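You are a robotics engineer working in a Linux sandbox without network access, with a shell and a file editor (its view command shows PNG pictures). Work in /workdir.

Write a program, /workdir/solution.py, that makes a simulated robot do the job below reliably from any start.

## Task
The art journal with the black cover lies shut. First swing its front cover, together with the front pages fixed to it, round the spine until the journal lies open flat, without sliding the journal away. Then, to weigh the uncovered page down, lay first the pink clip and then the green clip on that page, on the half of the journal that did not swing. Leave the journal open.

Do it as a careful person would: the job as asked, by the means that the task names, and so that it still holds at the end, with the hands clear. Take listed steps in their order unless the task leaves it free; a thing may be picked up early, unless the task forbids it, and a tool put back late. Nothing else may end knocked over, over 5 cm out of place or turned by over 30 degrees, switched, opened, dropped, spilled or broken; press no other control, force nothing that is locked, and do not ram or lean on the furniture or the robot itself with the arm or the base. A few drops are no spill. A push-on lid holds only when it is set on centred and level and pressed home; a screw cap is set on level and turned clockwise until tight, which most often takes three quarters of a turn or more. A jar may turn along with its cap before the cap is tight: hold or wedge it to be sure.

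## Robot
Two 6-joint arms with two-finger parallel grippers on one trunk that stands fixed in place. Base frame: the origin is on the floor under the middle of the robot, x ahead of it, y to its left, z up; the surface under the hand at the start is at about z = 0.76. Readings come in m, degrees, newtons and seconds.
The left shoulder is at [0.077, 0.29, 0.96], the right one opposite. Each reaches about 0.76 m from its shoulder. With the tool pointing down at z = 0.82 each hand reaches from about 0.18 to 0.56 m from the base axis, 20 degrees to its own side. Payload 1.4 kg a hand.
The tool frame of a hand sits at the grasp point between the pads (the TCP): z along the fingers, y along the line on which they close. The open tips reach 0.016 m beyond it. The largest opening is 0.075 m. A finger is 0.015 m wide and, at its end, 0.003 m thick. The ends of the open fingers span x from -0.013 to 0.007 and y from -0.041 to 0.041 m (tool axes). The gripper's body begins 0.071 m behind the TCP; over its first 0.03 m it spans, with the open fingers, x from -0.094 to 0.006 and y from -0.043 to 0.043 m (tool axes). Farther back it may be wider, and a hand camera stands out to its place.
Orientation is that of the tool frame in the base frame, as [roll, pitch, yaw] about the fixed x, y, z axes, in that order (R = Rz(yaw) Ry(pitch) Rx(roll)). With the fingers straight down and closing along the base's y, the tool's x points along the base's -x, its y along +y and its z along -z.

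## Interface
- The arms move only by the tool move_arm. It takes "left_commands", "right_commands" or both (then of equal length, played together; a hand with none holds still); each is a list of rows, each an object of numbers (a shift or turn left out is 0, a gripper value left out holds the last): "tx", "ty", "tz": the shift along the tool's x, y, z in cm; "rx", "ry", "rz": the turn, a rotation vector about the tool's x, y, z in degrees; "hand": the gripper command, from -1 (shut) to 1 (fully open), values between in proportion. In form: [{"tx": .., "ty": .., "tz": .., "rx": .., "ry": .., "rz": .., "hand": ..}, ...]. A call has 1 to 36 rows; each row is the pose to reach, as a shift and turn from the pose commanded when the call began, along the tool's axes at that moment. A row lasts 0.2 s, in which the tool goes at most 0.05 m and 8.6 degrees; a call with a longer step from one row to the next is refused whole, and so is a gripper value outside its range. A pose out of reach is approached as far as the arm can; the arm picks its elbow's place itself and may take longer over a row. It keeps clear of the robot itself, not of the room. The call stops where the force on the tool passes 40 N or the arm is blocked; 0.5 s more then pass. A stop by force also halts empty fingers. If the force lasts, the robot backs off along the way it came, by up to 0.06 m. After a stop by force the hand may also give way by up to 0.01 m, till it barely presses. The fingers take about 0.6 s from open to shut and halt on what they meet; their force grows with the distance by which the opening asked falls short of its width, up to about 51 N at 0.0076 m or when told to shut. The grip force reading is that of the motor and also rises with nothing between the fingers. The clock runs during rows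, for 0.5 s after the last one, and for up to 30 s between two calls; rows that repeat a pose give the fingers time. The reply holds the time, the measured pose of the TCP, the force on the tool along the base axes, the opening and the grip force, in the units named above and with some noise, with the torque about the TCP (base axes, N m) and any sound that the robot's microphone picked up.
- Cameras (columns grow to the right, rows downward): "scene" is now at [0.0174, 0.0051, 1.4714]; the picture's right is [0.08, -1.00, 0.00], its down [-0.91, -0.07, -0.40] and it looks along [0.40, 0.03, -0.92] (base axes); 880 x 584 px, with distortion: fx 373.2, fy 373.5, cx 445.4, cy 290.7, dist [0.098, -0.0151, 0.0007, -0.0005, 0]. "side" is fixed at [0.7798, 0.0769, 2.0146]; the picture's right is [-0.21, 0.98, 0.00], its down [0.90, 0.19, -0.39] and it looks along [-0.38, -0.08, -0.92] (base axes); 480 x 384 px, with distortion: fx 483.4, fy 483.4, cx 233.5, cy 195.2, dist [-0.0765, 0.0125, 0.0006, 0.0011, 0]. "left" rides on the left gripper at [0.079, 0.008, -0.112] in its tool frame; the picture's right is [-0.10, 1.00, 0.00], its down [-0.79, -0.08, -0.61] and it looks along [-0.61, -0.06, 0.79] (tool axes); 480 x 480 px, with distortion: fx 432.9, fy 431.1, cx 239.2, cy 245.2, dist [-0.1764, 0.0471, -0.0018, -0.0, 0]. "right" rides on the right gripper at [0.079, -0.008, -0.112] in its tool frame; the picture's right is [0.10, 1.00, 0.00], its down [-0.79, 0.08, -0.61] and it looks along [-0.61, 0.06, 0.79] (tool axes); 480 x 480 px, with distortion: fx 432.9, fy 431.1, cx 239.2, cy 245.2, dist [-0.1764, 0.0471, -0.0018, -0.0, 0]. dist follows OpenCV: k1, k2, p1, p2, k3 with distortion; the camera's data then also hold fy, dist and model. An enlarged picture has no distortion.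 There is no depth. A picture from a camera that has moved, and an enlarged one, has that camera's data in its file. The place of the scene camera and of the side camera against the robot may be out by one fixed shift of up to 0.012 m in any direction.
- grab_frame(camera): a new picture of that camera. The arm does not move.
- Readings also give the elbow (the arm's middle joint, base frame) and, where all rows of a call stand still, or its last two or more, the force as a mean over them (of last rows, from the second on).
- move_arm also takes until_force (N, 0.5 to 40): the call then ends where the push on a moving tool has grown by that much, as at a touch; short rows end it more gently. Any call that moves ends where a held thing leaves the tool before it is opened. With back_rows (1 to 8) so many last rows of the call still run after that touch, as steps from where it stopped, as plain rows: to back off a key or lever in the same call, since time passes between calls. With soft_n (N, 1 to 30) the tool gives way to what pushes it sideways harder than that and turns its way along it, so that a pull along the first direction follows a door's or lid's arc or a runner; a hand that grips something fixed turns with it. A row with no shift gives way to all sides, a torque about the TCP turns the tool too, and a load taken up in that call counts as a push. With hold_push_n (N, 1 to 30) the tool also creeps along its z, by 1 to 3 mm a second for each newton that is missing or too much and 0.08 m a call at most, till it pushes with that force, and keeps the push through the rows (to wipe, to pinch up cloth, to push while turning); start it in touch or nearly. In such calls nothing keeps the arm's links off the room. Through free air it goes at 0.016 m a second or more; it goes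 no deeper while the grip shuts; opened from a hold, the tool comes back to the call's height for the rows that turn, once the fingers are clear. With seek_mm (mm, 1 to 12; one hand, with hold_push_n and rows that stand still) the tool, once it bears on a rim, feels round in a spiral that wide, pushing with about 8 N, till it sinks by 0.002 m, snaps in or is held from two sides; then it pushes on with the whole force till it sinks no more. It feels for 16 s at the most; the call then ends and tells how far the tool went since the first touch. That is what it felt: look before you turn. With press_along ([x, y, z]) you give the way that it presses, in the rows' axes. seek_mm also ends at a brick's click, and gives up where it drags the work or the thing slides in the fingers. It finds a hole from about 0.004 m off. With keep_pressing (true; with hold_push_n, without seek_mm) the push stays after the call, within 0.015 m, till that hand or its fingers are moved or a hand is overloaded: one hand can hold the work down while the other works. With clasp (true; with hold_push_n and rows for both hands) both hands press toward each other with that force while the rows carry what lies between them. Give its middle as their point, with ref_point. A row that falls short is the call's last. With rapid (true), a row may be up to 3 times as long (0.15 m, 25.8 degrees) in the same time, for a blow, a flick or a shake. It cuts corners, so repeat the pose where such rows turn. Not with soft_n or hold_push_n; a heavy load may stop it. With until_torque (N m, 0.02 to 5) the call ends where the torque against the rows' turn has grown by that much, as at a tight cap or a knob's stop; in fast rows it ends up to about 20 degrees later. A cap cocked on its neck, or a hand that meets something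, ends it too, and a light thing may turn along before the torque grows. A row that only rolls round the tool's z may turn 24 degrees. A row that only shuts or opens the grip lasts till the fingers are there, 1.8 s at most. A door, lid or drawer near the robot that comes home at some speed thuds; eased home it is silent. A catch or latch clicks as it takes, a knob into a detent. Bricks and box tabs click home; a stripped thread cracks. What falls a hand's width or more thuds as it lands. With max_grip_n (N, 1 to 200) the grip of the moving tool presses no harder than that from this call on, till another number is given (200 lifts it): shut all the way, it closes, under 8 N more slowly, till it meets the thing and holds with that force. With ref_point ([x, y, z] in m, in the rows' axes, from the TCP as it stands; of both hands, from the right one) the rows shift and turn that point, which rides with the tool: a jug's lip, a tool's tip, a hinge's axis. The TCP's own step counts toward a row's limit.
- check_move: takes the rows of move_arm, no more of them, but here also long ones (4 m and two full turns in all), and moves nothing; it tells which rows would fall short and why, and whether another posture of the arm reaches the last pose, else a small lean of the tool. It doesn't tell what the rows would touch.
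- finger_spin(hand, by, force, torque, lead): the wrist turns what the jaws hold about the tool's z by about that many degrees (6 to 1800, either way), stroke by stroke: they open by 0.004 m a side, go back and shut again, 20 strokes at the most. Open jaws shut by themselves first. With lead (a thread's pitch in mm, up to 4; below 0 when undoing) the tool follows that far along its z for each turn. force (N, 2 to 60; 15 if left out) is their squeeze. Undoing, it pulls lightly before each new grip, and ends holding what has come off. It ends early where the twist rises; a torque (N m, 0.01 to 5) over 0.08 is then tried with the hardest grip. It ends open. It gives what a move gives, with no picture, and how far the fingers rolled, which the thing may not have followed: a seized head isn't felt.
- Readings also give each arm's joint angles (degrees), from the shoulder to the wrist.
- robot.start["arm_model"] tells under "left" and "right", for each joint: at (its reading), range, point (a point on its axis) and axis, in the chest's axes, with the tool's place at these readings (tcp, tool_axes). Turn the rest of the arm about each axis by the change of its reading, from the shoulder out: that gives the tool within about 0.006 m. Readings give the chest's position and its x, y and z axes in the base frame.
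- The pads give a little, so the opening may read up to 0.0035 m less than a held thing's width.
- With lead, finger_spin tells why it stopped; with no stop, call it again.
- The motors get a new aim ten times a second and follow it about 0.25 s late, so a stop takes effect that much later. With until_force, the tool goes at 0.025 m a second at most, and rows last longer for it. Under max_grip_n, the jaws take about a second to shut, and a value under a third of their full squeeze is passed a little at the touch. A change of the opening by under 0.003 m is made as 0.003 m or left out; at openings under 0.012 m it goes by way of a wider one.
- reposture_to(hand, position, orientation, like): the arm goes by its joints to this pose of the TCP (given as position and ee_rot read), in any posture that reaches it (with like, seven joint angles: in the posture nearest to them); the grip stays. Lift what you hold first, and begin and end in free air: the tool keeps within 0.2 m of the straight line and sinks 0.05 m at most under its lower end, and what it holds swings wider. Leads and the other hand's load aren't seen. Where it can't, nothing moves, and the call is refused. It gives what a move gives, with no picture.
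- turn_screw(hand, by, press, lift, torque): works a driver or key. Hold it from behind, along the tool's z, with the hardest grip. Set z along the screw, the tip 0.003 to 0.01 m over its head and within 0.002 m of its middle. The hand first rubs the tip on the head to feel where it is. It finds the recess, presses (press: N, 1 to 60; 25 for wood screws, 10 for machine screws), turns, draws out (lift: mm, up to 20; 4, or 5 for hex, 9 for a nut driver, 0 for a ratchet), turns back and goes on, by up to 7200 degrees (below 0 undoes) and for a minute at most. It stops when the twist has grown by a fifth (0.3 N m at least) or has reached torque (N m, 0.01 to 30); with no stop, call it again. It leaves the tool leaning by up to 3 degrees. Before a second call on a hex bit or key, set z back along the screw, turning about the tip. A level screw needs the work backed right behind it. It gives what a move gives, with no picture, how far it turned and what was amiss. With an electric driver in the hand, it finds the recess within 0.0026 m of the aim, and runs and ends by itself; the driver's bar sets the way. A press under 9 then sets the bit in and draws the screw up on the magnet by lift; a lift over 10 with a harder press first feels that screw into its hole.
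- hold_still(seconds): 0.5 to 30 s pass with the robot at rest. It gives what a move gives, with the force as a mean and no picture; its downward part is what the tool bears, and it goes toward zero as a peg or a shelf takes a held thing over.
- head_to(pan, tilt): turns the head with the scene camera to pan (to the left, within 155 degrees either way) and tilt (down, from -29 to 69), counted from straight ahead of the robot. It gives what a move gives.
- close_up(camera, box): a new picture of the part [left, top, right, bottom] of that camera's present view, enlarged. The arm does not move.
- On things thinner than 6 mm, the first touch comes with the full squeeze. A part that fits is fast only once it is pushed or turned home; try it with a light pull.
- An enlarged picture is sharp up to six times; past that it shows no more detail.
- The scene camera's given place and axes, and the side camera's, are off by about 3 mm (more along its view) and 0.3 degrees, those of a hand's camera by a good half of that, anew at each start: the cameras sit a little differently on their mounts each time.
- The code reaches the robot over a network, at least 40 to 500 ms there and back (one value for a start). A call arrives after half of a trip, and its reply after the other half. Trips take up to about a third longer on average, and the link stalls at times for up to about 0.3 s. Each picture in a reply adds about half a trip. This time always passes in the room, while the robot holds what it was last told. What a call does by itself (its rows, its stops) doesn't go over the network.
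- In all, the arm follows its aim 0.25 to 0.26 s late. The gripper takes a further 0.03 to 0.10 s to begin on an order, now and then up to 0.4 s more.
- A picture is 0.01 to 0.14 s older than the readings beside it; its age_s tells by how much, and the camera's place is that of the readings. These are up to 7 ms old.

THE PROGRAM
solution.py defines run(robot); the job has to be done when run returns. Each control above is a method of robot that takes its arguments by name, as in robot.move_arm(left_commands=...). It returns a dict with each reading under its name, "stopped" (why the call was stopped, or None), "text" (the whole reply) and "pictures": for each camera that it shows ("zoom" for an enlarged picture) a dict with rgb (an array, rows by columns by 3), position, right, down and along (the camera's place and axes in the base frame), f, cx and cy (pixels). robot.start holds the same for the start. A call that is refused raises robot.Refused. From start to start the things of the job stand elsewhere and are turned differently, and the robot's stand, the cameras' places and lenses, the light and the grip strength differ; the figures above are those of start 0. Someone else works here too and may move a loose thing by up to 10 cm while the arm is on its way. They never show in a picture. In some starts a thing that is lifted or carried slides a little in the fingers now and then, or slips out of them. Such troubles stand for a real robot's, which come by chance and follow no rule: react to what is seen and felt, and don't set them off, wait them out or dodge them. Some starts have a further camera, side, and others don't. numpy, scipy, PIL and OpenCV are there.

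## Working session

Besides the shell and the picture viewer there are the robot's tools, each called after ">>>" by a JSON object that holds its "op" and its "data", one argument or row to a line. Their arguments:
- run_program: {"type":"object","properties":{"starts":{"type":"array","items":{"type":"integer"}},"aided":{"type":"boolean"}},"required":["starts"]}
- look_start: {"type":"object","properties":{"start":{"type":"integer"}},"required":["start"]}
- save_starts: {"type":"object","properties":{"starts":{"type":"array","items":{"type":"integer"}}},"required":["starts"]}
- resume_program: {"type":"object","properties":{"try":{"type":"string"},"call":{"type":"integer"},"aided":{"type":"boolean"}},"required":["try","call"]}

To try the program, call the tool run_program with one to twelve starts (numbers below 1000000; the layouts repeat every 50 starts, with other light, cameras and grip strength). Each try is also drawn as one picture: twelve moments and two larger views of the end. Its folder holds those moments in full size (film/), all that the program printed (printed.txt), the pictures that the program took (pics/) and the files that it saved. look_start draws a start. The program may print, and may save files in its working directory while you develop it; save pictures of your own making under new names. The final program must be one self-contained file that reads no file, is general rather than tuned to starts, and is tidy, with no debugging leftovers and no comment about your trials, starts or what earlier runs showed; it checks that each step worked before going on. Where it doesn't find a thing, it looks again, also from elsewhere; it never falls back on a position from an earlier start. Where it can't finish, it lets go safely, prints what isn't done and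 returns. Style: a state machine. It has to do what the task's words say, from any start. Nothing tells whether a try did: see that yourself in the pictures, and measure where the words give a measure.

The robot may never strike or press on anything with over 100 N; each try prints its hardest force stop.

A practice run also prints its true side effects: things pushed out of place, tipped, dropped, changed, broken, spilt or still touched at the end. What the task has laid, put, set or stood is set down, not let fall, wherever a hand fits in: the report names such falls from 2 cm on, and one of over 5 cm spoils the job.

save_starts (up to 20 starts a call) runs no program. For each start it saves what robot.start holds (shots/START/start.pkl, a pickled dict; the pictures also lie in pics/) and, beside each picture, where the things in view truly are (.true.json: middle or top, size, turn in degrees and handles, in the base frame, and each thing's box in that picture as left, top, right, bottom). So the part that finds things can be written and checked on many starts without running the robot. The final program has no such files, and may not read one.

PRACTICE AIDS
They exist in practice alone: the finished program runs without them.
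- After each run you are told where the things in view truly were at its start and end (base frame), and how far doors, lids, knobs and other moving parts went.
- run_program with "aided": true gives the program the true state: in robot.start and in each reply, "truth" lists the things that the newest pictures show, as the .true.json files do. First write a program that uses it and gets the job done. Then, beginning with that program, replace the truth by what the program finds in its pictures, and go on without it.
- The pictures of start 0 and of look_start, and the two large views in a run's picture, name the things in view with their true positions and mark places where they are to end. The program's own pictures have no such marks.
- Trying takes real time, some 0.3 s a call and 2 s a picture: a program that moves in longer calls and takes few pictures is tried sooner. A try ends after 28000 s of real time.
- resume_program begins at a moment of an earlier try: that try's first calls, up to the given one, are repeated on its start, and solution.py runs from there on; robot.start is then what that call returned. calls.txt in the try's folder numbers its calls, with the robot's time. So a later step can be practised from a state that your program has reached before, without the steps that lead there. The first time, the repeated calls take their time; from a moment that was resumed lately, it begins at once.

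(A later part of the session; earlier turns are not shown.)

```bash
cd /workdir; ls; cat build.sh; wc -l src/*; cat src/a_geom.py src/b_arm.py
```

```text
build.sh
dev
pics
runs
shots
solution.py
src
start0
tools_list.py
v
#!/bin/bash
cd /workdir; cat src/a_geom.py src/b_arm.py src/c_see.py src/d_clip.py src/e_job.py > solution.py
[ "$1" = final ] || cat src/z_dev.py >> solution.py
python -c "import ast;ast.parse(open('solution.py').read())" && wc -l solution.py
  118 src/a_geom.py
  227 src/b_arm.py
  246 src/c_see.py
   85 src/d_clip.py
   26 src/dev_clip.py
   77 src/dev_open.py
  437 src/e_job.py
   17 src/x_sweep.py
   52 src/z_dev.py
 1285 total
"""Open the art journal, then weigh its uncovered page down with the pink and the green clip.

The right hand lifts the cover by its index tab, the left hand takes it between loosely
open fingers and lowers it on the far side, and the right hand lays the clips on the page.
The journal's known outline also serves to find the true place of each hand.
All lengths are in metres; angles are in degrees unless a name says otherwise.
"""
import cv2
import numpy as np
from scipy.optimize import least_squares, minimize
from scipy.spatial import ConvexHull
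from scipy.spatial.transform import Rotation

UP = np.array([0.0, 0.0, 1.0])
DESK_Z = 0.76
WORK_AREA = ((0.14, 0.86), (-0.42, 0.32))

# The journal's frame: origin in the middle of the hinge, x to the fore edge,
# y from the tail to the head, z up.
HINGE_Z = 0.7735
COVER_X = (0.003, 0.1351)
PAGE_WIDTH = 0.1325
HALF_LENGTH = 0.108
COVER_TOP = 0.0055
TAB_END = 0.1568
TAB_Y = (-0.0198, -0.0034)
TAB_Z = 0.0036
TAB_MIDDLE = np.array([0.1465, np.mean(TAB_Y), TAB_Z])
FLAT_OPEN = 182.0

# The clips in the order of their laying, with the least tint that counts as their colour.
CLIP_TINTS = {"pink": 0.13, "green": 0.07}

# The gripper, in the tool's frame.
FULL_OPENING = 0.075
FORK_OPENING = 0.034
TIP_X, TIP_Z = 0.003, 0.016
HOOK_TIP = np.array([TIP_X, FULL_OPENING / 2, TIP_Z])
TIP_GAP = 0.004  # between the fingertips and what a gripped clip lies on


class Trouble(Exception):
    """A step could not be carried out."""


# ---------------------------------------------------------------- geometry

def unit(vector):
    vector = np.asarray(vector, float)
    return vector / np.linalg.norm(vector)


def turn(rotvec_rad):
    return cv2.Rodrigues(np.asarray(rotvec_rad, float))[0]


def turn_about(axis, degrees):
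    return turn(unit(axis) * np.radians(degrees))


def rotvec_of(matrix):
    return Rotation.from_matrix(matrix).as_rotvec()


def level(degrees):
    """The level unit vector with this heading."""
    return np.array([np.cos(np.radians(degrees)), np.sin(np.radians(degrees)), 0.0])


def heading_of(vector):
    return np.degrees(np.arctan2(vector[1], vector[0]))


def tool_axes(heading, lean, roll=0.0):
    """Fingers leaning from straight down towards a heading, then rolled about themselves."""
    down = np.diag([-1.0, 1.0, -1.0])
    return turn_about(UP, heading) @ turn_about([0, 1, 0], -lean) @ down @ turn_about(UP, roll)


class Pose:
    def __init__(self, p, R):
        self.p, self.R = np.asarray(p, float), np.asarray(R, float)

    @staticmethod
    def placing(own_point, point, R):
        """The pose with axes R that has its own_point at point."""
        return Pose(np.asarray(point) - R @ np.asarray(own_point), R)

    def __call__(self, points):
        return np.asarray(points, float) @ self.R.T + self.p

    def __matmul__(self, other):
        return Pose(self(other.p), self.R @ other.R)

    @property
    def heading(self):
        return heading_of(self.R[:, 0])

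    def inverse(self):
        return Pose(-self.R.T @ self.p, self.R.T)

    def shifted(self, shift):
        return Pose(self.p + shift, self.R)

    def towards(self, other, share):
        return Pose(self.p + (other.p - self.p) * share,
                    turn(rotvec_of(other.R @ self.R.T) * share) @ self.R)

    def steps_to(self, other, stride, swing):
        """How many steps of at most this length and angle lead to the other pose."""
        angle = np.degrees(np.linalg.norm(rotvec_of(other.R @ self.R.T)))
        return int(max(1, np.ceil(np.linalg.norm(other.p - self.p) / stride), np.ceil(angle / swing)))


def cover_pose(journal, angle):
    """The frame of the front cover when it has swung by this angle."""
    return journal @ Pose(np.zeros(3), turn_about([0, -1, 0], angle))


# ---------------------------------------------------------------- arms

class Chain:
    """Kinematics of one arm, over its six moving joints."""
    MOVING = [0, 1, 3, 4, 5, 6]
    LEAST_ELBOW_BEND = 22.0

    def __init__(self, start, side):
        model = start["arm_model"][side]
        chest = Pose(start["chest position"], np.array(start["chest axes"]).T)
        self.home = np.array(model["at"])[self.MOVING]
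        self.low, self.high = np.array(model["range"], float)[self.MOVING].T
        self.low[2] = max(self.low[2], self.LEAST_ELBOW_BEND)
        self.points = chest(np.array(model["point"])[self.MOVING])
        self.axes = [unit(chest.R @ axis) for axis in np.array(model["axis"])[self.MOVING]]
        axes = Rotation.from_matrix(np.array(model["tool_axes"]).T).as_matrix()
        self.tool = chest @ Pose(model["tcp"], axes)

    def forward(self, joints):
        """The tool's pose and its Jacobian (per radian)."""
        link, points, axes = Pose(np.zeros(3), np.eye(3)), [], []
        for point, axis, change in zip(self.points, self.axes, np.radians(joints - self.home)):
            points.append(link(point))
            axes.append(link.R @ axis)
            link = link @ Pose.placing(point, point, turn(axis * change))
        tool = link @ self.tool
        return tool, np.vstack([np.cross(axes, tool.p - np.array(points)).T, np.transpose(axes)])

    def solve(self, pose, near):
        """Joint angles for a pose, regardless of their ranges, or None."""
        joints, weight = np.array(near, float), np.array([1, 1, 1, 0.2, 0.2, 0.2])
        for _ in range(40):
            tool, jacobian = self.forward(joints)
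            error = weight * np.r_[pose.p - tool.p, rotvec_of(pose.R @ tool.R.T)]
            if np.linalg.norm(error) < 5e-5:
                return joints
            jacobian = jacobian * weight[:, None]
            step = np.degrees(jacobian.T @ np.linalg.solve(jacobian @ jacobian.T + 2e-5 * np.eye(6), error))
            joints += step * min(1.0, 25.0 / np.abs(step).max())
            joints = np.clip(joints, self.low - 10, self.high + 10)
        return None

    def slack(self, joints):
        """The least distance of a joint from the end of its range."""
        return min((joints - self.low).min(), (self.high - joints).min())


class Hand:
    """One arm. Poses going in and out are true ones; the joints' zero errors are allowed for."""
    STRIDE, SWING = 0.04, 7.0
    ROWS_A_CALL = 36

    def __init__(self, robot, side):
        self.robot, self.side = robot, side
        self.chain = Chain(robot.start, side)
        self.base = self.chain.points[0]
        self.errors = np.zeros(9)  # six joint zeros (radians) and the base's shift
        self.doubt = np.diag(np.r_[[0.02] * 3, [0.045] * 3, 0.007, 0.007, 0.003] ** 2)
        self.opening = FULL_OPENING
        self.take_readings(robot.start)
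        self.aim = self.joints.copy()
        self.mount = self.read.inverse() @ Camera(robot.start["pictures"][side]).pose

    def take_readings(self, reply):
        axes = Rotation.from_euler("xyz", reply[self.side + "_ee_rot"], degrees=True).as_matrix()
        self.read = Pose(reply[self.side + "_position"], axes)
        self.width = reply[self.side + "_width"]
        self.joints = np.array(reply[self.side + "_joint angles"])[Chain.MOVING]
        exact = self.chain.solve(self.read, self.joints)
        if exact is not None:
            self.joints = exact

    def pose_at(self, joints):
        return self.chain.forward(joints + np.degrees(self.errors[:6]))[0].shifted(self.errors[6:])

    @property
    def pose(self):
        return self.pose_at(self.joints)

    def bearing(self, point):
        return heading_of(point - self.base)

    def joints_for(self, pose, near=None, slack=1.0):
        """Joint readings at which the tool truly has this pose, or None if it is out of reach."""
        joints = self.chain.solve(pose.shifted(-self.errors[6:]), self.chain.home if near is None else near)
        if joints is None:
            return None
        joints = joints - np.degrees(self.errors[:6])
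        return joints if self.chain.slack(joints) >= slack else None

    def reaches(self, *poses, slack=3.0):
        return all(self.joints_for(pose, slack=slack) is not None for pose in poses)

    def learn(self, joints, measured):
        """Correct the joints' zeros from the tool's true pose at these readings."""
        believed = self.pose_at(joints)
        jacobian = self.chain.forward(joints)[1]
        effect = np.hstack([jacobian, np.vstack([np.eye(3), np.zeros((3, 3))])])
        noise = np.diag(np.r_[[0.0015] * 3, [0.006] * 3] ** 2)
        gain = self.doubt @ effect.T @ np.linalg.inv(effect @ self.doubt @ effect.T + noise)
        self.errors += gain @ np.r_[measured.p - believed.p, rotvec_of(measured.R @ believed.R.T)]
        self.doubt = (np.eye(9) - gain @ effect) @ self.doubt

    def look(self):
        """A picture from the hand's camera, with its true pose and the hand masked out."""
        camera = Camera(self.robot.grab_frame(camera=self.side)["pictures"][self.side])
        joints = self.chain.solve(camera.pose @ self.mount.inverse(), self.joints)
        if joints is not None:
            self.joints = joints
        camera.pose = self.pose @ self.mount
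        for part in gripper_parts(self.width):
            outline = cv2.convexHull(camera.project(self.pose(part)).astype(np.int32))
            cv2.fillConvexPoly(camera.hidden, outline, 1)
        return camera

    def play(self, path, opening=None, **options):
        """Run through joint positions, one a row."""
        if opening is not None:
            self.opening = opening
        grip = float(np.clip(2 * self.opening / FULL_OPENING - 1, -1, 1))
        for first in range(0, len(path), self.ROWS_A_CALL):
            part, rows = path[first:first + self.ROWS_A_CALL], []
            origin = self.chain.forward(self.aim)[0].inverse()
            for joints in part:
                step = origin @ self.chain.forward(joints)[0]
                numbers = np.r_[step.p * 100, np.degrees(rotvec_of(step.R))].tolist()
                rows.append(dict(zip(("tx", "ty", "tz", "rx", "ry", "rz"), numbers), hand=grip))
            try:
                reply = self.robot.move_arm(**{self.side + "_commands": rows}, **options)
            except self.robot.Refused as refusal:
                raise Trouble(f"a move of the {self.side} arm was refused: {refusal}") from refusal
            self.take_readings(reply)
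            self.aim = part[-1]
            astray = self.chain.forward(self.aim)[0].steps_to(self.read, 0.03, 8.0) > 1
            if reply["stopped"] or astray:
                self.aim = self.joints.copy()
                raise Trouble(f"the {self.side} arm stopped: {reply['stopped'] or 'it fell short'}")

    def between(self, start, goal, pace):
        """Rows from one joint position to another."""
        count = 1
        while True:
            path = list(np.linspace(start, goal, count + 1))
            poses = [self.chain.forward(joints)[0] for joints in path]
            if all(a.steps_to(b, self.STRIDE * pace, self.SWING * pace) == 1 for a, b in zip(poses, poses[1:])):
                return path[1:]
            count += 1 + count // 6

    def travel(self, pose, opening=None, pace=1.0):
        """Go through free air by the joints."""
        goal = self.joints_for(pose)
        if goal is None:
            raise Trouble(f"the {self.side} arm cannot reach {np.round(pose.p, 3)}")
        self.play(self.between(self.aim, goal, pace), opening)

    def follow(self, poses, stride=0.02, lead=False):
        """Go in straight lines through the poses; with lead, aim ahead by as much as the arm now trails."""
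        ahead = np.clip(self.aim - self.joints, -2.5, 2.5) if lead else 0.0
        path, joints = [], self.aim - ahead
        last = self.pose_at(joints)
        for pose in poses:
            count = last.steps_to(pose, stride, self.SWING * 0.8)
            for step in range(1, count + 1):
                joints = self.joints_for(last.towards(pose, step / count), joints, slack=-1.0)
                if joints is None:
                    raise Trouble(f"the {self.side} arm cannot reach {np.round(pose.p, 3)}")
                path.append(joints + ahead)
            last = pose
        self.play(path)

    def settle(self, pose, within=0.0015, tries=3):
        """Make up for the joints' friction by aiming beyond the pose."""
        goal = self.joints_for(pose, self.joints, slack=-1.0)
        for _ in range(tries):
            if goal is None or np.linalg.norm(self.pose.p - pose.p) < within:
                return
            beyond = np.clip(self.aim - self.joints + 0.9 * (goal - self.joints), -2.0, 2.0)
            self.play([self.joints + beyond])

    def set_opening(self, opening, **options):
        self.play([self.aim] * 3, opening, **options)

    def retreat(self, shift):
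        """Make as much of a straight move as is in reach."""
        poses = [self.pose.shifted(shift * share) for share in (1.0, 0.75, 0.5, 0.25, 0.0)]
        self.follow([next(filter(self.reaches, poses), poses[-1])], 0.012)

    def withdraw(self, distance):
        self.retreat(-distance * self.pose.R[:, 2])

    def park(self):
        """Wait high up on this arm's own side, out of the scene camera's view."""
        heading = 25 if self.side == "left" else -25
        pose = Pose(np.r_[self.base[:2], 1.0] + 0.26 * level(heading), tool_axes(heading, 5))
        if np.linalg.norm(self.pose.p - pose.p) > 0.04:
            self.travel(pose, FULL_OPENING)

    def viewpoints(self, target, headings, distance=0.34):
        """For each heading, the steepest reachable pose with the target in clear view beyond the fingers."""
        focus = self.mount.p + unit([-0.36, 0, 0.93]) * distance
        for heading in headings:
            poses = (Pose.placing(focus, target, tool_axes(heading, lean)) for lean in range(20, 50, 5))
            pose = next(filter(self.reaches, poses), None)
            if pose is not None:
                yield pose


CAMERA_BOX = np.array([(x, y, z) for x in (0.06, 0.1) for y in (-0.03, 0.03) for z in (-0.135, -0.1)])


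def gripper_parts(width):
    """Convex point sets, in the tool's frame, that enclose the fingers, their rail and the body."""
    finger = np.array([(0.010, -0.002, 0.019), (-0.004, -0.003, 0.019), (0.010, 0.006, 0.019),
                       (0.012, 0.031, -0.05), (0.012, 0.031, -0.065), (0.012, -0.002, -0.065),
                       (-0.085, -0.003, -0.07)]) + [0, width / 2, 0]
    rail = np.array([(x, y, z) for x in (0.01, 0.0) for y in np.linspace(-0.06, 0.06, 5) for z in (-0.059, -0.1)])
    body = np.array([(x, y, z) for x in (-0.094, 0.006) for y in (-0.043, 0.043) for z in (-0.071, -0.101)])
    return finger, finger * [1, -1, 1], rail, body



def clearance(poses, width, points):
    """How far the points stay outside the gripper at all of these poses (at least)."""
    local = np.vstack([pose.inverse()(points) for pose in poses])
    faces = [ConvexHull(part).equations for part in gripper_parts(width) + (CAMERA_BOX,)]
    return min((local @ face[:, :3].T + face[:, 3]).max(1).min() for face in faces)
```

```bash
cd /workdir; cat src/e_job.py
```

```text
# ---------------------------------------------------------------- looking over the desk

class Overview:
    """The cameras that see the whole desk."""
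    HEAD_POSES = ((-5, 58), (-24, 64), (14, 50))

    def __init__(self, robot):
        self.robot = robot
        self.places = [("scene", head) for head in self.HEAD_POSES]
        if "side" in robot.start["pictures"]:
            self.places.append(("side", None))
        self.name = self.head = None
        self.whole = {}
        self.rise = {"scene": 0.0, "side": 0.0}  # how much higher each camera is than it says

    def pictures(self):
        """Pictures of the work area, each from another place."""
        corners = [(x, y, DESK_Z) for x in WORK_AREA[0] for y in WORK_AREA[1]]
        for name, head in self.places:
            self.name = name
            if head not in (None, self.head):
                self.robot.head_to(pan=head[0], tilt=head[1])
                self.head = head
                self.whole.pop(name, None)
            if name not in self.whole:
                self.whole[name] = Camera(self.robot.grab_frame(camera=name)["pictures"][name])
            yield self.close_up(corners)

    def close_up(self, points):
        whole = self.whole[self.name]
        pixels = whole.project(points)
        low = np.clip(pixels.min(0), 0, whole.size - 41)
        high = np.clip(pixels.max(0), low + 40, whole.size - 1)
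        reply = self.robot.close_up(camera=self.name, box=np.r_[low, high].astype(int).tolist())
        camera = Camera(reply["pictures"]["zoom"])
        camera.pose = camera.pose.shifted(UP * self.rise[self.name])
        return camera

    def find_shut_journal(self, picture):
        for guess in guess_journal(picture)[:2]:
            camera = self.close_up(guess([(x, y, 0) for x in (-0.03, 0.19) for y in (-0.14, 0.14)]))
            journal = OUTLINE.fit(camera, guess, (0.02, 0.01, 0.1), 0.015)
            if journal is not None and abs(HINGE_Z - journal.p[2]) < 0.025:
                self.rise[self.name] += HINGE_Z - journal.p[2]
                return journal.shifted(UP * (HINGE_Z - journal.p[2]))
        return None

    def find_journal(self):
        """The journal's pose, whether it lies open, and the picture that showed it."""
        for picture in self.pictures():
            journal = find_open_journal(picture)
            if journal is not None:
                return journal, True, picture
            journal = self.find_shut_journal(picture)
            if journal is not None:
                return journal, False, picture
        raise Trouble("the journal is nowhere to be seen, shut or open")


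# ---------------------------------------------------------------- poses of the hands

def backed(pose, distance):
    return pose.shifted(-distance * pose.R[:, 2])


def hook_pose(journal, skew, angle=0.0, out=0.0, up=0.0):
    """The wide open right hand with its lower fingertip under the tab of a cover at this angle.

    It comes in at a skew that avoids the clips, and on the way up it swings clear of the left hand.
    """
    R = tool_axes(journal.heading + 180 + np.interp(angle, (15, 45), (skew, 12)), 50, -90)
    edge = cover_pose(journal, angle)([TAB_END, TAB_MIDDLE[1], TAB_Z])
    return Pose.placing(HOOK_TIP, edge + 0.014 * R[:, 2] + journal.R @ [out, 0, up], R)


def fork_pose(journal, slant, angle):
    """The left hand with a finger on either side of the tail edge of a cover at this angle.

    On the way up the fingers lie in the cover's plane, so that they do not wedge the journal away;
    on the way down they slope to the desk, so that the hand stays above it.
    """
    slope, depth = np.interp(angle, (70, 170), (slant, 28)), 0.032
    R = tool_axes(journal.heading + 90, 90 - slope, min(90 - angle, 0))
    R = turn_about(journal.R[:, 1], max(90 - angle, 0)) @ R
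    cover = cover_pose(journal, angle)
    edge = cover([0.102, -HALF_LENGTH, 0.003 - depth / 2 * R[:, 2] @ cover.R[:, 2]])
    return Pose.placing([0, 0, TIP_Z - depth], edge, R)


def fork_exit(journal, slant):
    """The left hand's last poses: with the cover all but down, slipped out from under it, and raised."""
    end = fork_pose(journal, slant, 170)
    lowest = min(end([TIP_X, side * (FORK_OPENING / 2 + 0.003), TIP_Z])[2] for side in (-1, 1))
    end = end.shifted(UP * (DESK_Z + 0.005 - lowest))
    return [end.shifted(journal.R @ shift) for shift in ([0, 0, 0], [0, -0.052, 0.007], [0, -0.065, 0.1])]


def tip_height(pose):
    """The height of the fingertips of a hand that closes along a level line."""
    return pose([TIP_X + 0.003, 0, TIP_Z])[2]


def grasp_pose(ground, heading, lean, gap=TIP_GAP):
    """Fingers on both sides of a clip whose middle is over this point, their tips just off the floor."""
    pose = Pose.placing([0, 0, TIP_Z - 0.01], ground, tool_axes(heading, lean))
    return pose.shifted(UP * (ground[2] + gap - tip_height(pose)))


def carried(pose, floor):
    """The pose that has a clip, gripped at this floor's height, just high enough to pass over the other."""
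    return pose.shifted(UP * (DESK_Z + 0.042 - floor))


# ---------------------------------------------------------------- the job

class Job:
    """A state machine: each state is a method that returns the next state, or None at the end."""
    MOST_SURVEYS = 18
    LIFT_ANGLE = 47
    FORK_STANDOFF = 0.07
    HOVER = 0.09
    CLIP_GRIP_N = 25

    def __init__(self, robot):
        self.left, self.right = Hand(robot, "left"), Hand(robot, "right")
        self.overview = Overview(robot)
        self.surveys = 0
        self.calibrated = self.is_open = False
        self.journal = None
        self.clips = {}
        self.laid = []  # the clips that were set down on the page and are still there
        self.near_journal = self.skew = self.slant = self.angle = None  # for the opening under way
        self.colour = self.spots = self.spot = self.lean = self.release = None  # for the clip under way

    def run(self):
        recovery = {self.lift: self.lower_cover, self.take_over: self.free_left, self.free_left: self.lower_cover,
                    self.pick: self.put_down, self.carry: self.put_down, self.back_off: self.survey}
        state = self.survey
        while state is not None:
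            try:
                state = state()
            except Trouble as trouble:
                print(f"Trouble in {state.__name__}: {trouble}")
                state = recovery.get(state, self.back_off)
        missing = [] if self.is_open else ["the journal is not open"]
        missing += [f"the {colour} clip is not laid" for colour in CLIP_TINTS if colour not in self.laid]
        print("Not done: " + "; ".join(missing) + "." if missing else "The journal is open, both clips are on it.")

    # ------------------------------------------------------------ looking

    def survey(self):
        """With the hands clear, see how things stand and choose the next step."""
        self.surveys += 1
        if self.surveys > self.MOST_SURVEYS + 1:
            return None
        self.right.park()
        self.left.park()
        self.journal, self.is_open, picture = self.overview.find_journal()
        self.clips = {colour: find_clip(picture, colour, self.journal) for colour in CLIP_TINTS}
        step = self.next_clip() if self.is_open else self.plan_opening if self.calibrated else self.calibrate
        return step if self.surveys <= self.MOST_SURVEYS else None

    def next_clip(self):
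        """Check the clips that were laid, and turn to the first that is not on the page."""
        laid, self.laid = self.laid, []
        for colour in CLIP_TINTS:
            if self.clips[colour] is None:
                self.laid, checked = laid, self.laid
                self.clips[colour] = self.search(colour)
                self.laid = checked
            if colour not in laid or not on_page(self.journal, self.clips[colour].points):
                self.colour = colour
                self.spots = [self.journal([x, y, 0]) for x in (0.082, 0.07) for y in (0.04, -0.04, 0.065, -0.065)]
                return self.plan_move
            self.laid.append(colour)
        return None

    def search(self, colour):
        """Look for a clip from the other places, and then with the right hand's camera."""
        for picture in self.overview.pictures():
            clip = find_clip(picture, colour, self.journal)
            if clip is not None:
                return clip
        for target in [np.array([x, y, DESK_Z]) for x in (0.3, 0.5) for y in (-0.3, -0.1, 0.1)]:
            for pose in self.right.viewpoints(target, [self.right.bearing(target)]):
                self.right.travel(pose)
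                clip = find_clip(self.right.look(), colour, self.journal)
                if clip is not None:
                    self.right.park()
                    return clip
        raise Trouble(f"the {colour} clip is nowhere to be seen")

    def calibrate(self):
        """Let each hand look at the shut journal, which tells where that hand truly is."""
        journal, sightings = self.journal, []
        for hand, turns in ((self.left, (90, 130, 60, 160)), (self.right, (180, 140, 210, 110))):
            count = 0
            for pose in hand.viewpoints(journal([0.07, 0, 0]), journal.heading + np.array(turns)):
                hand.travel(pose)
                seen = sight_journal(hand.look(), journal, (0.03, 0.1, 0.1), 0.02)
                if seen is not None:
                    sightings.append((hand, hand.joints, journal @ seen.inverse() @ hand.pose))
                    count += 1
                if count == 2:
                    break
            if count == 0:
                raise Trouble(f"the {hand.side} hand does not see the journal")
            hand.park()
        if journal.steps_to(self.overview.find_journal()[0], 0.004, 1.5) > 1:
            raise Trouble("the journal has been moved")
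        for hand, joints, measured in sightings:
            hand.learn(joints, measured)
        self.calibrated = True
        return self.plan_opening

    # ------------------------------------------------------------ opening the journal

    def plan_opening(self):
        """Choose ways for both hands that are in reach; first move aside a clip that bars the tab."""
        journal = self.journal

        def fork_way(slant):
            sweep = [fork_pose(journal, slant, a) for a in (self.LIFT_ANGLE - 5, self.LIFT_ANGLE + 3, 70, 110, 140)]
            return sweep + [backed(pose, self.FORK_STANDOFF) for pose in sweep[:2]] + fork_exit(journal, slant)

        def hook_way(skew):
            arc = [hook_pose(journal, skew, angle) for angle in (0, 20, self.LIFT_ANGLE)]
            return arc + [hook_pose(journal, skew, out=0.02, up=0.06)]

        def nearest_clip(skew):
            poses = [hook_pose(journal, skew, out=out, up=-0.003) for out in (0, 0.01, 0.02)]
            return min(((clearance(poses, FULL_OPENING, clip.points), colour)
                        for colour, clip in self.clips.items() if clip is not None), default=(1.0, None))

        slants = [slant for slant in (25, 31, 38, 46) if self.left.reaches(*fork_way(slant))]
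        skews = [skew for skew in (0, 15, -15, 30) if self.right.reaches(*hook_way(skew))]
        if not slants or not skews:
            raise Trouble("the cover is out of reach")
        for skew in skews:
            if nearest_clip(skew)[0] > 0.004:
                self.skew, self.slant = skew, slants[0]
                return self.hook
        self.colour = nearest_clip(skews[0])[1]
        self.spots = [np.r_[journal([x, y, 0])[:2], DESK_Z] for x in (0.3, 0.36) for y in (0.02, -0.04)]
        return self.plan_move

    def sight_tab(self):
        """Refresh the journal's pose from the right hand's camera."""
        seen = sight_journal(self.right.look(), self.near_journal, (0.01, 0.01, 0.02), 0.008)
        if seen is None or np.linalg.norm(seen(TAB_MIDDLE) - self.journal(TAB_MIDDLE)) > 0.016:
            raise Trouble("the tab is not where it was")
        self.near_journal = seen

    def hook(self):
        """Bring the left hand near, and the right hand's lower fingertip under the tab."""
        right, skew = self.right, self.skew
        self.near_journal, self.calibrated = self.journal, False  # a second attempt starts with new sightings
        self.left.travel(backed(fork_pose(self.journal, self.slant, self.LIFT_ANGLE), self.FORK_STANDOFF), 0.058)
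        right.travel(hook_pose(self.journal, skew, out=0.02, up=0.06), FULL_OPENING)
        self.sight_tab()
        before = hook_pose(self.near_journal, skew, out=0.02)
        right.follow([before.shifted(UP * 0.015)])
        right.follow([before], 0.006, lead=True)
        self.sight_tab()
        right.settle(hook_pose(self.near_journal, skew, out=0.02), within=0.003)
        under = hook_pose(self.near_journal, skew, up=-0.001)
        right.follow([under], 0.005, lead=True)
        right.settle(under, within=0.002)
        x, y, z = self.near_journal.inverse()(right.pose(HOOK_TIP))
        if not (x < TAB_END - 0.006 and abs(y - TAB_MIDDLE[1]) < 0.007 and z < 0):
            raise Trouble("the fingertip has not got under the tab")
        return self.lift

    def check_cover(self, least):
        """Read the cover's angle off its tab, with either hand's camera."""
        for hand in (self.right, self.left):
            angle = tab_angle(hand.look(), self.near_journal)
            if angle is not None and angle >= least:
                self.angle = angle
                return
        raise Trouble("the cover is not up")

    def lift(self):
        """Raise the cover by its tab."""
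        for angle, least in ((6, None), (12, None), (20, 10), (29, None), (38, None), (self.LIFT_ANGLE, 38)):
            self.right.follow([hook_pose(self.near_journal, self.skew, angle)], 0.006, lead=True)
            if least is not None:
                self.check_cover(least)
        return self.take_over

    def take_over(self):
        """Put the left fingers loosely round the cover, and take the right hand away."""
        fork = fork_pose(self.journal, self.slant, np.clip(self.angle - 1, self.LIFT_ANGLE - 5, self.LIFT_ANGLE + 3))
        self.left.follow([backed(fork, 0.05)], 0.01)
        self.left.follow([fork], 0.01, lead=True)
        self.left.set_opening(FORK_OPENING)
        self.right.withdraw(0.06)
        self.check_cover(25)
        return self.lay_open

    def lay_open(self):
        """Swing the cover over, lower it to the desk and slip the fingers out."""
        self.right.park()
        angles = np.linspace(self.LIFT_ANGLE + 3, 162, 30)
        self.left.follow([fork_pose(self.journal, self.slant, angle) for angle in angles])
        down, out, away = fork_exit(self.journal, self.slant)
        self.left.follow([down], 0.005, lead=True)
        self.left.follow([out], 0.005)
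        self.left.follow([away])
        return self.survey

    # ------------------------------------------------------------ moving a clip

    def other_clips(self):
        return [clip for colour, clip in self.clips.items() if colour != self.colour and clip is not None]

    def choose_grasp(self, clip, lean):
        """Merit, pose and opening of the reachable grasp that keeps best clear of the neighbours, or None."""
        floor = clip.pose.p[2]
        journal = journal_points(self.journal, self.is_open) - UP * (floor - DESK_Z)
        neighbours = np.vstack([journal] + [other.points for other in self.other_clips()])
        options = []
        for heading in (clip.pose.heading, clip.pose.heading + 180):
            aside = abs((heading - self.right.bearing(clip.pose.p) + 180) % 360 - 180)
            for shift, rise in ((0, 0), (-0.008, 0), (0.008, 0), (-0.008, 0.011)):
                grasp = grasp_pose(clip.pose([shift, 0, 0]), heading, lean, TIP_GAP + rise)
                if self.right.reaches(grasp, backed(grasp, self.HOVER), carried(grasp, floor)):
                    for opening in (0.054, 0.046) if clip.on_its_side else (0.044, 0.034):
                        room = clearance([grasp, backed(grasp, 0.02)], opening, neighbours)
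                        merit = min(room, 0.004) + 0.2 * (opening - abs(shift)) - 0.4 * rise - 1e-5 * aside
                        options.append((merit, grasp, opening))
        return max(options, key=lambda option: option[0], default=None)

    def plan_move(self):
        """Choose a free spot, and a lean of the hand that serves both to pick up and to set down."""
        right, options = self.right, []
        for spot in self.spots:
            if options or any(np.linalg.norm((other.pose.p - spot)[:2]) < 0.07 for other in self.other_clips()):
                continue
            poses = ((lean, grasp_pose(spot, right.bearing(spot), lean)) for lean in range(15, 46, 3))
            lean, release = next((entry for entry in poses
                                  if right.reaches(entry[1], carried(entry[1], spot[2]))), (None, None))
            for tilt in (0, -8, 8, -16, 16, -25) if release else ():
                choice = self.choose_grasp(self.clips[self.colour], lean + tilt)
                if choice is not None:
                    raised = release.shifted(UP * 0.0004 * abs(tilt))
                    options.append((choice[0] - 0.0004 * abs(tilt), lean + tilt, spot, raised))
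        if not options:
            raise Trouble(f"the {self.colour} clip or a free spot for it is out of reach")
        _, self.lean, self.spot, self.release = max(options, key=lambda option: option[0])
        return self.pick

    def pick(self):
        """Close in on the clip, looking again on the way, and grip it across its waist."""
        right = self.right
        _, grasp, opening = self.choose_grasp(self.clips[self.colour], self.lean)
        right.travel(backed(grasp, self.HOVER), opening)
        for distance, lead in ((0.045, False), (0.018, True)):
            clip = find_clip(right.look(), self.colour, self.journal)
            choice = clip and self.choose_grasp(clip, self.lean)
            if not choice or grasp.steps_to(choice[1], 0.03, 25) > 1:
                raise Trouble(f"the {self.colour} clip is not where it was")
            self.clips[self.colour] = clip
            _, grasp, right.opening = choice
            right.follow([backed(grasp, distance)], 0.012, lead)
        right.follow([grasp], 0.006, lead=True)
        right.settle(grasp, within=0.003, tries=2)
        if np.linalg.norm(right.pose.p - grasp.p) > 0.01:
            raise Trouble(f"the fingers do not get down beside the {self.colour} clip")
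        right.set_opening(0.0, max_grip_n=self.CLIP_GRIP_N)
        self.check_grip()
        return self.carry

    def check_grip(self):
        if not 0.006 < self.right.width < 0.032:
            raise Trouble(f"the {self.colour} clip is not between the fingers")

    def carry(self):
        """Carry the clip low to its spot, coming in over the fore edge, and set it down."""
        right, floor = self.right, self.clips[self.colour].pose.p[2]
        release = self.release.shifted(UP * (tip_height(right.pose) - floor - TIP_GAP))
        above = carried(release, self.spot[2])
        entry = above.shifted(self.journal.R[:, 0] * (0.09 if self.is_open else 0.0))
        right.follow([carried(right.pose, floor)], 0.01)
        self.check_grip()
        right.follow([entry, above])
        right.follow([release.shifted(UP * 0.012)], 0.008)
        self.check_grip()
        right.follow([release.shifted(-UP * 0.002)], 0.004, lead=True)
        self.check_grip()
        self.let_go()
        if self.is_open:
            self.laid.append(self.colour)
        return self.survey

    def let_go(self):
        self.right.set_opening(self.right.width + 0.026)
        self.right.withdraw(0.08)

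    # ------------------------------------------------------------ getting out of trouble

    def free_left(self):
        """Take the left fingers off the cover."""
        self.left.set_opening(0.058)
        self.left.withdraw(0.05)
        return self.lower_cover

    def lower_cover(self):
        """Let the cover down again if it still rests on the right finger."""
        x, _, z = self.near_journal.inverse()(self.right.pose(HOOK_TIP))
        angle = tab_angle(self.right.look(), self.near_journal)
        if angle is not None and angle > 4 and np.hypot(x, z) < TAB_END:
            self.right.follow([hook_pose(self.near_journal, self.skew, a) for a in np.linspace(angle, 0, 8)], 0.008)
        return self.back_off

    def put_down(self):
        """Set whatever the right hand still holds straight down."""
        right = self.right
        if right.opening == 0 and right.width > 0.004:
            floor = HINGE_Z if on_page(self.journal, right.pose.p, -0.03) else DESK_Z
            right.retreat(UP * min(0.0, floor + TIP_GAP - tip_height(right.pose)))
            self.let_go()
        return self.back_off

    def back_off(self):
        """Draw both hands back and up, to start afresh."""
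        for hand in (self.right, self.left):
            if hand.pose.p[2] < DESK_Z + 0.16:
                hand.withdraw(0.05)
                hand.retreat(UP * 0.05)
        return self.survey


def run(robot):
    Job(robot).run()
```

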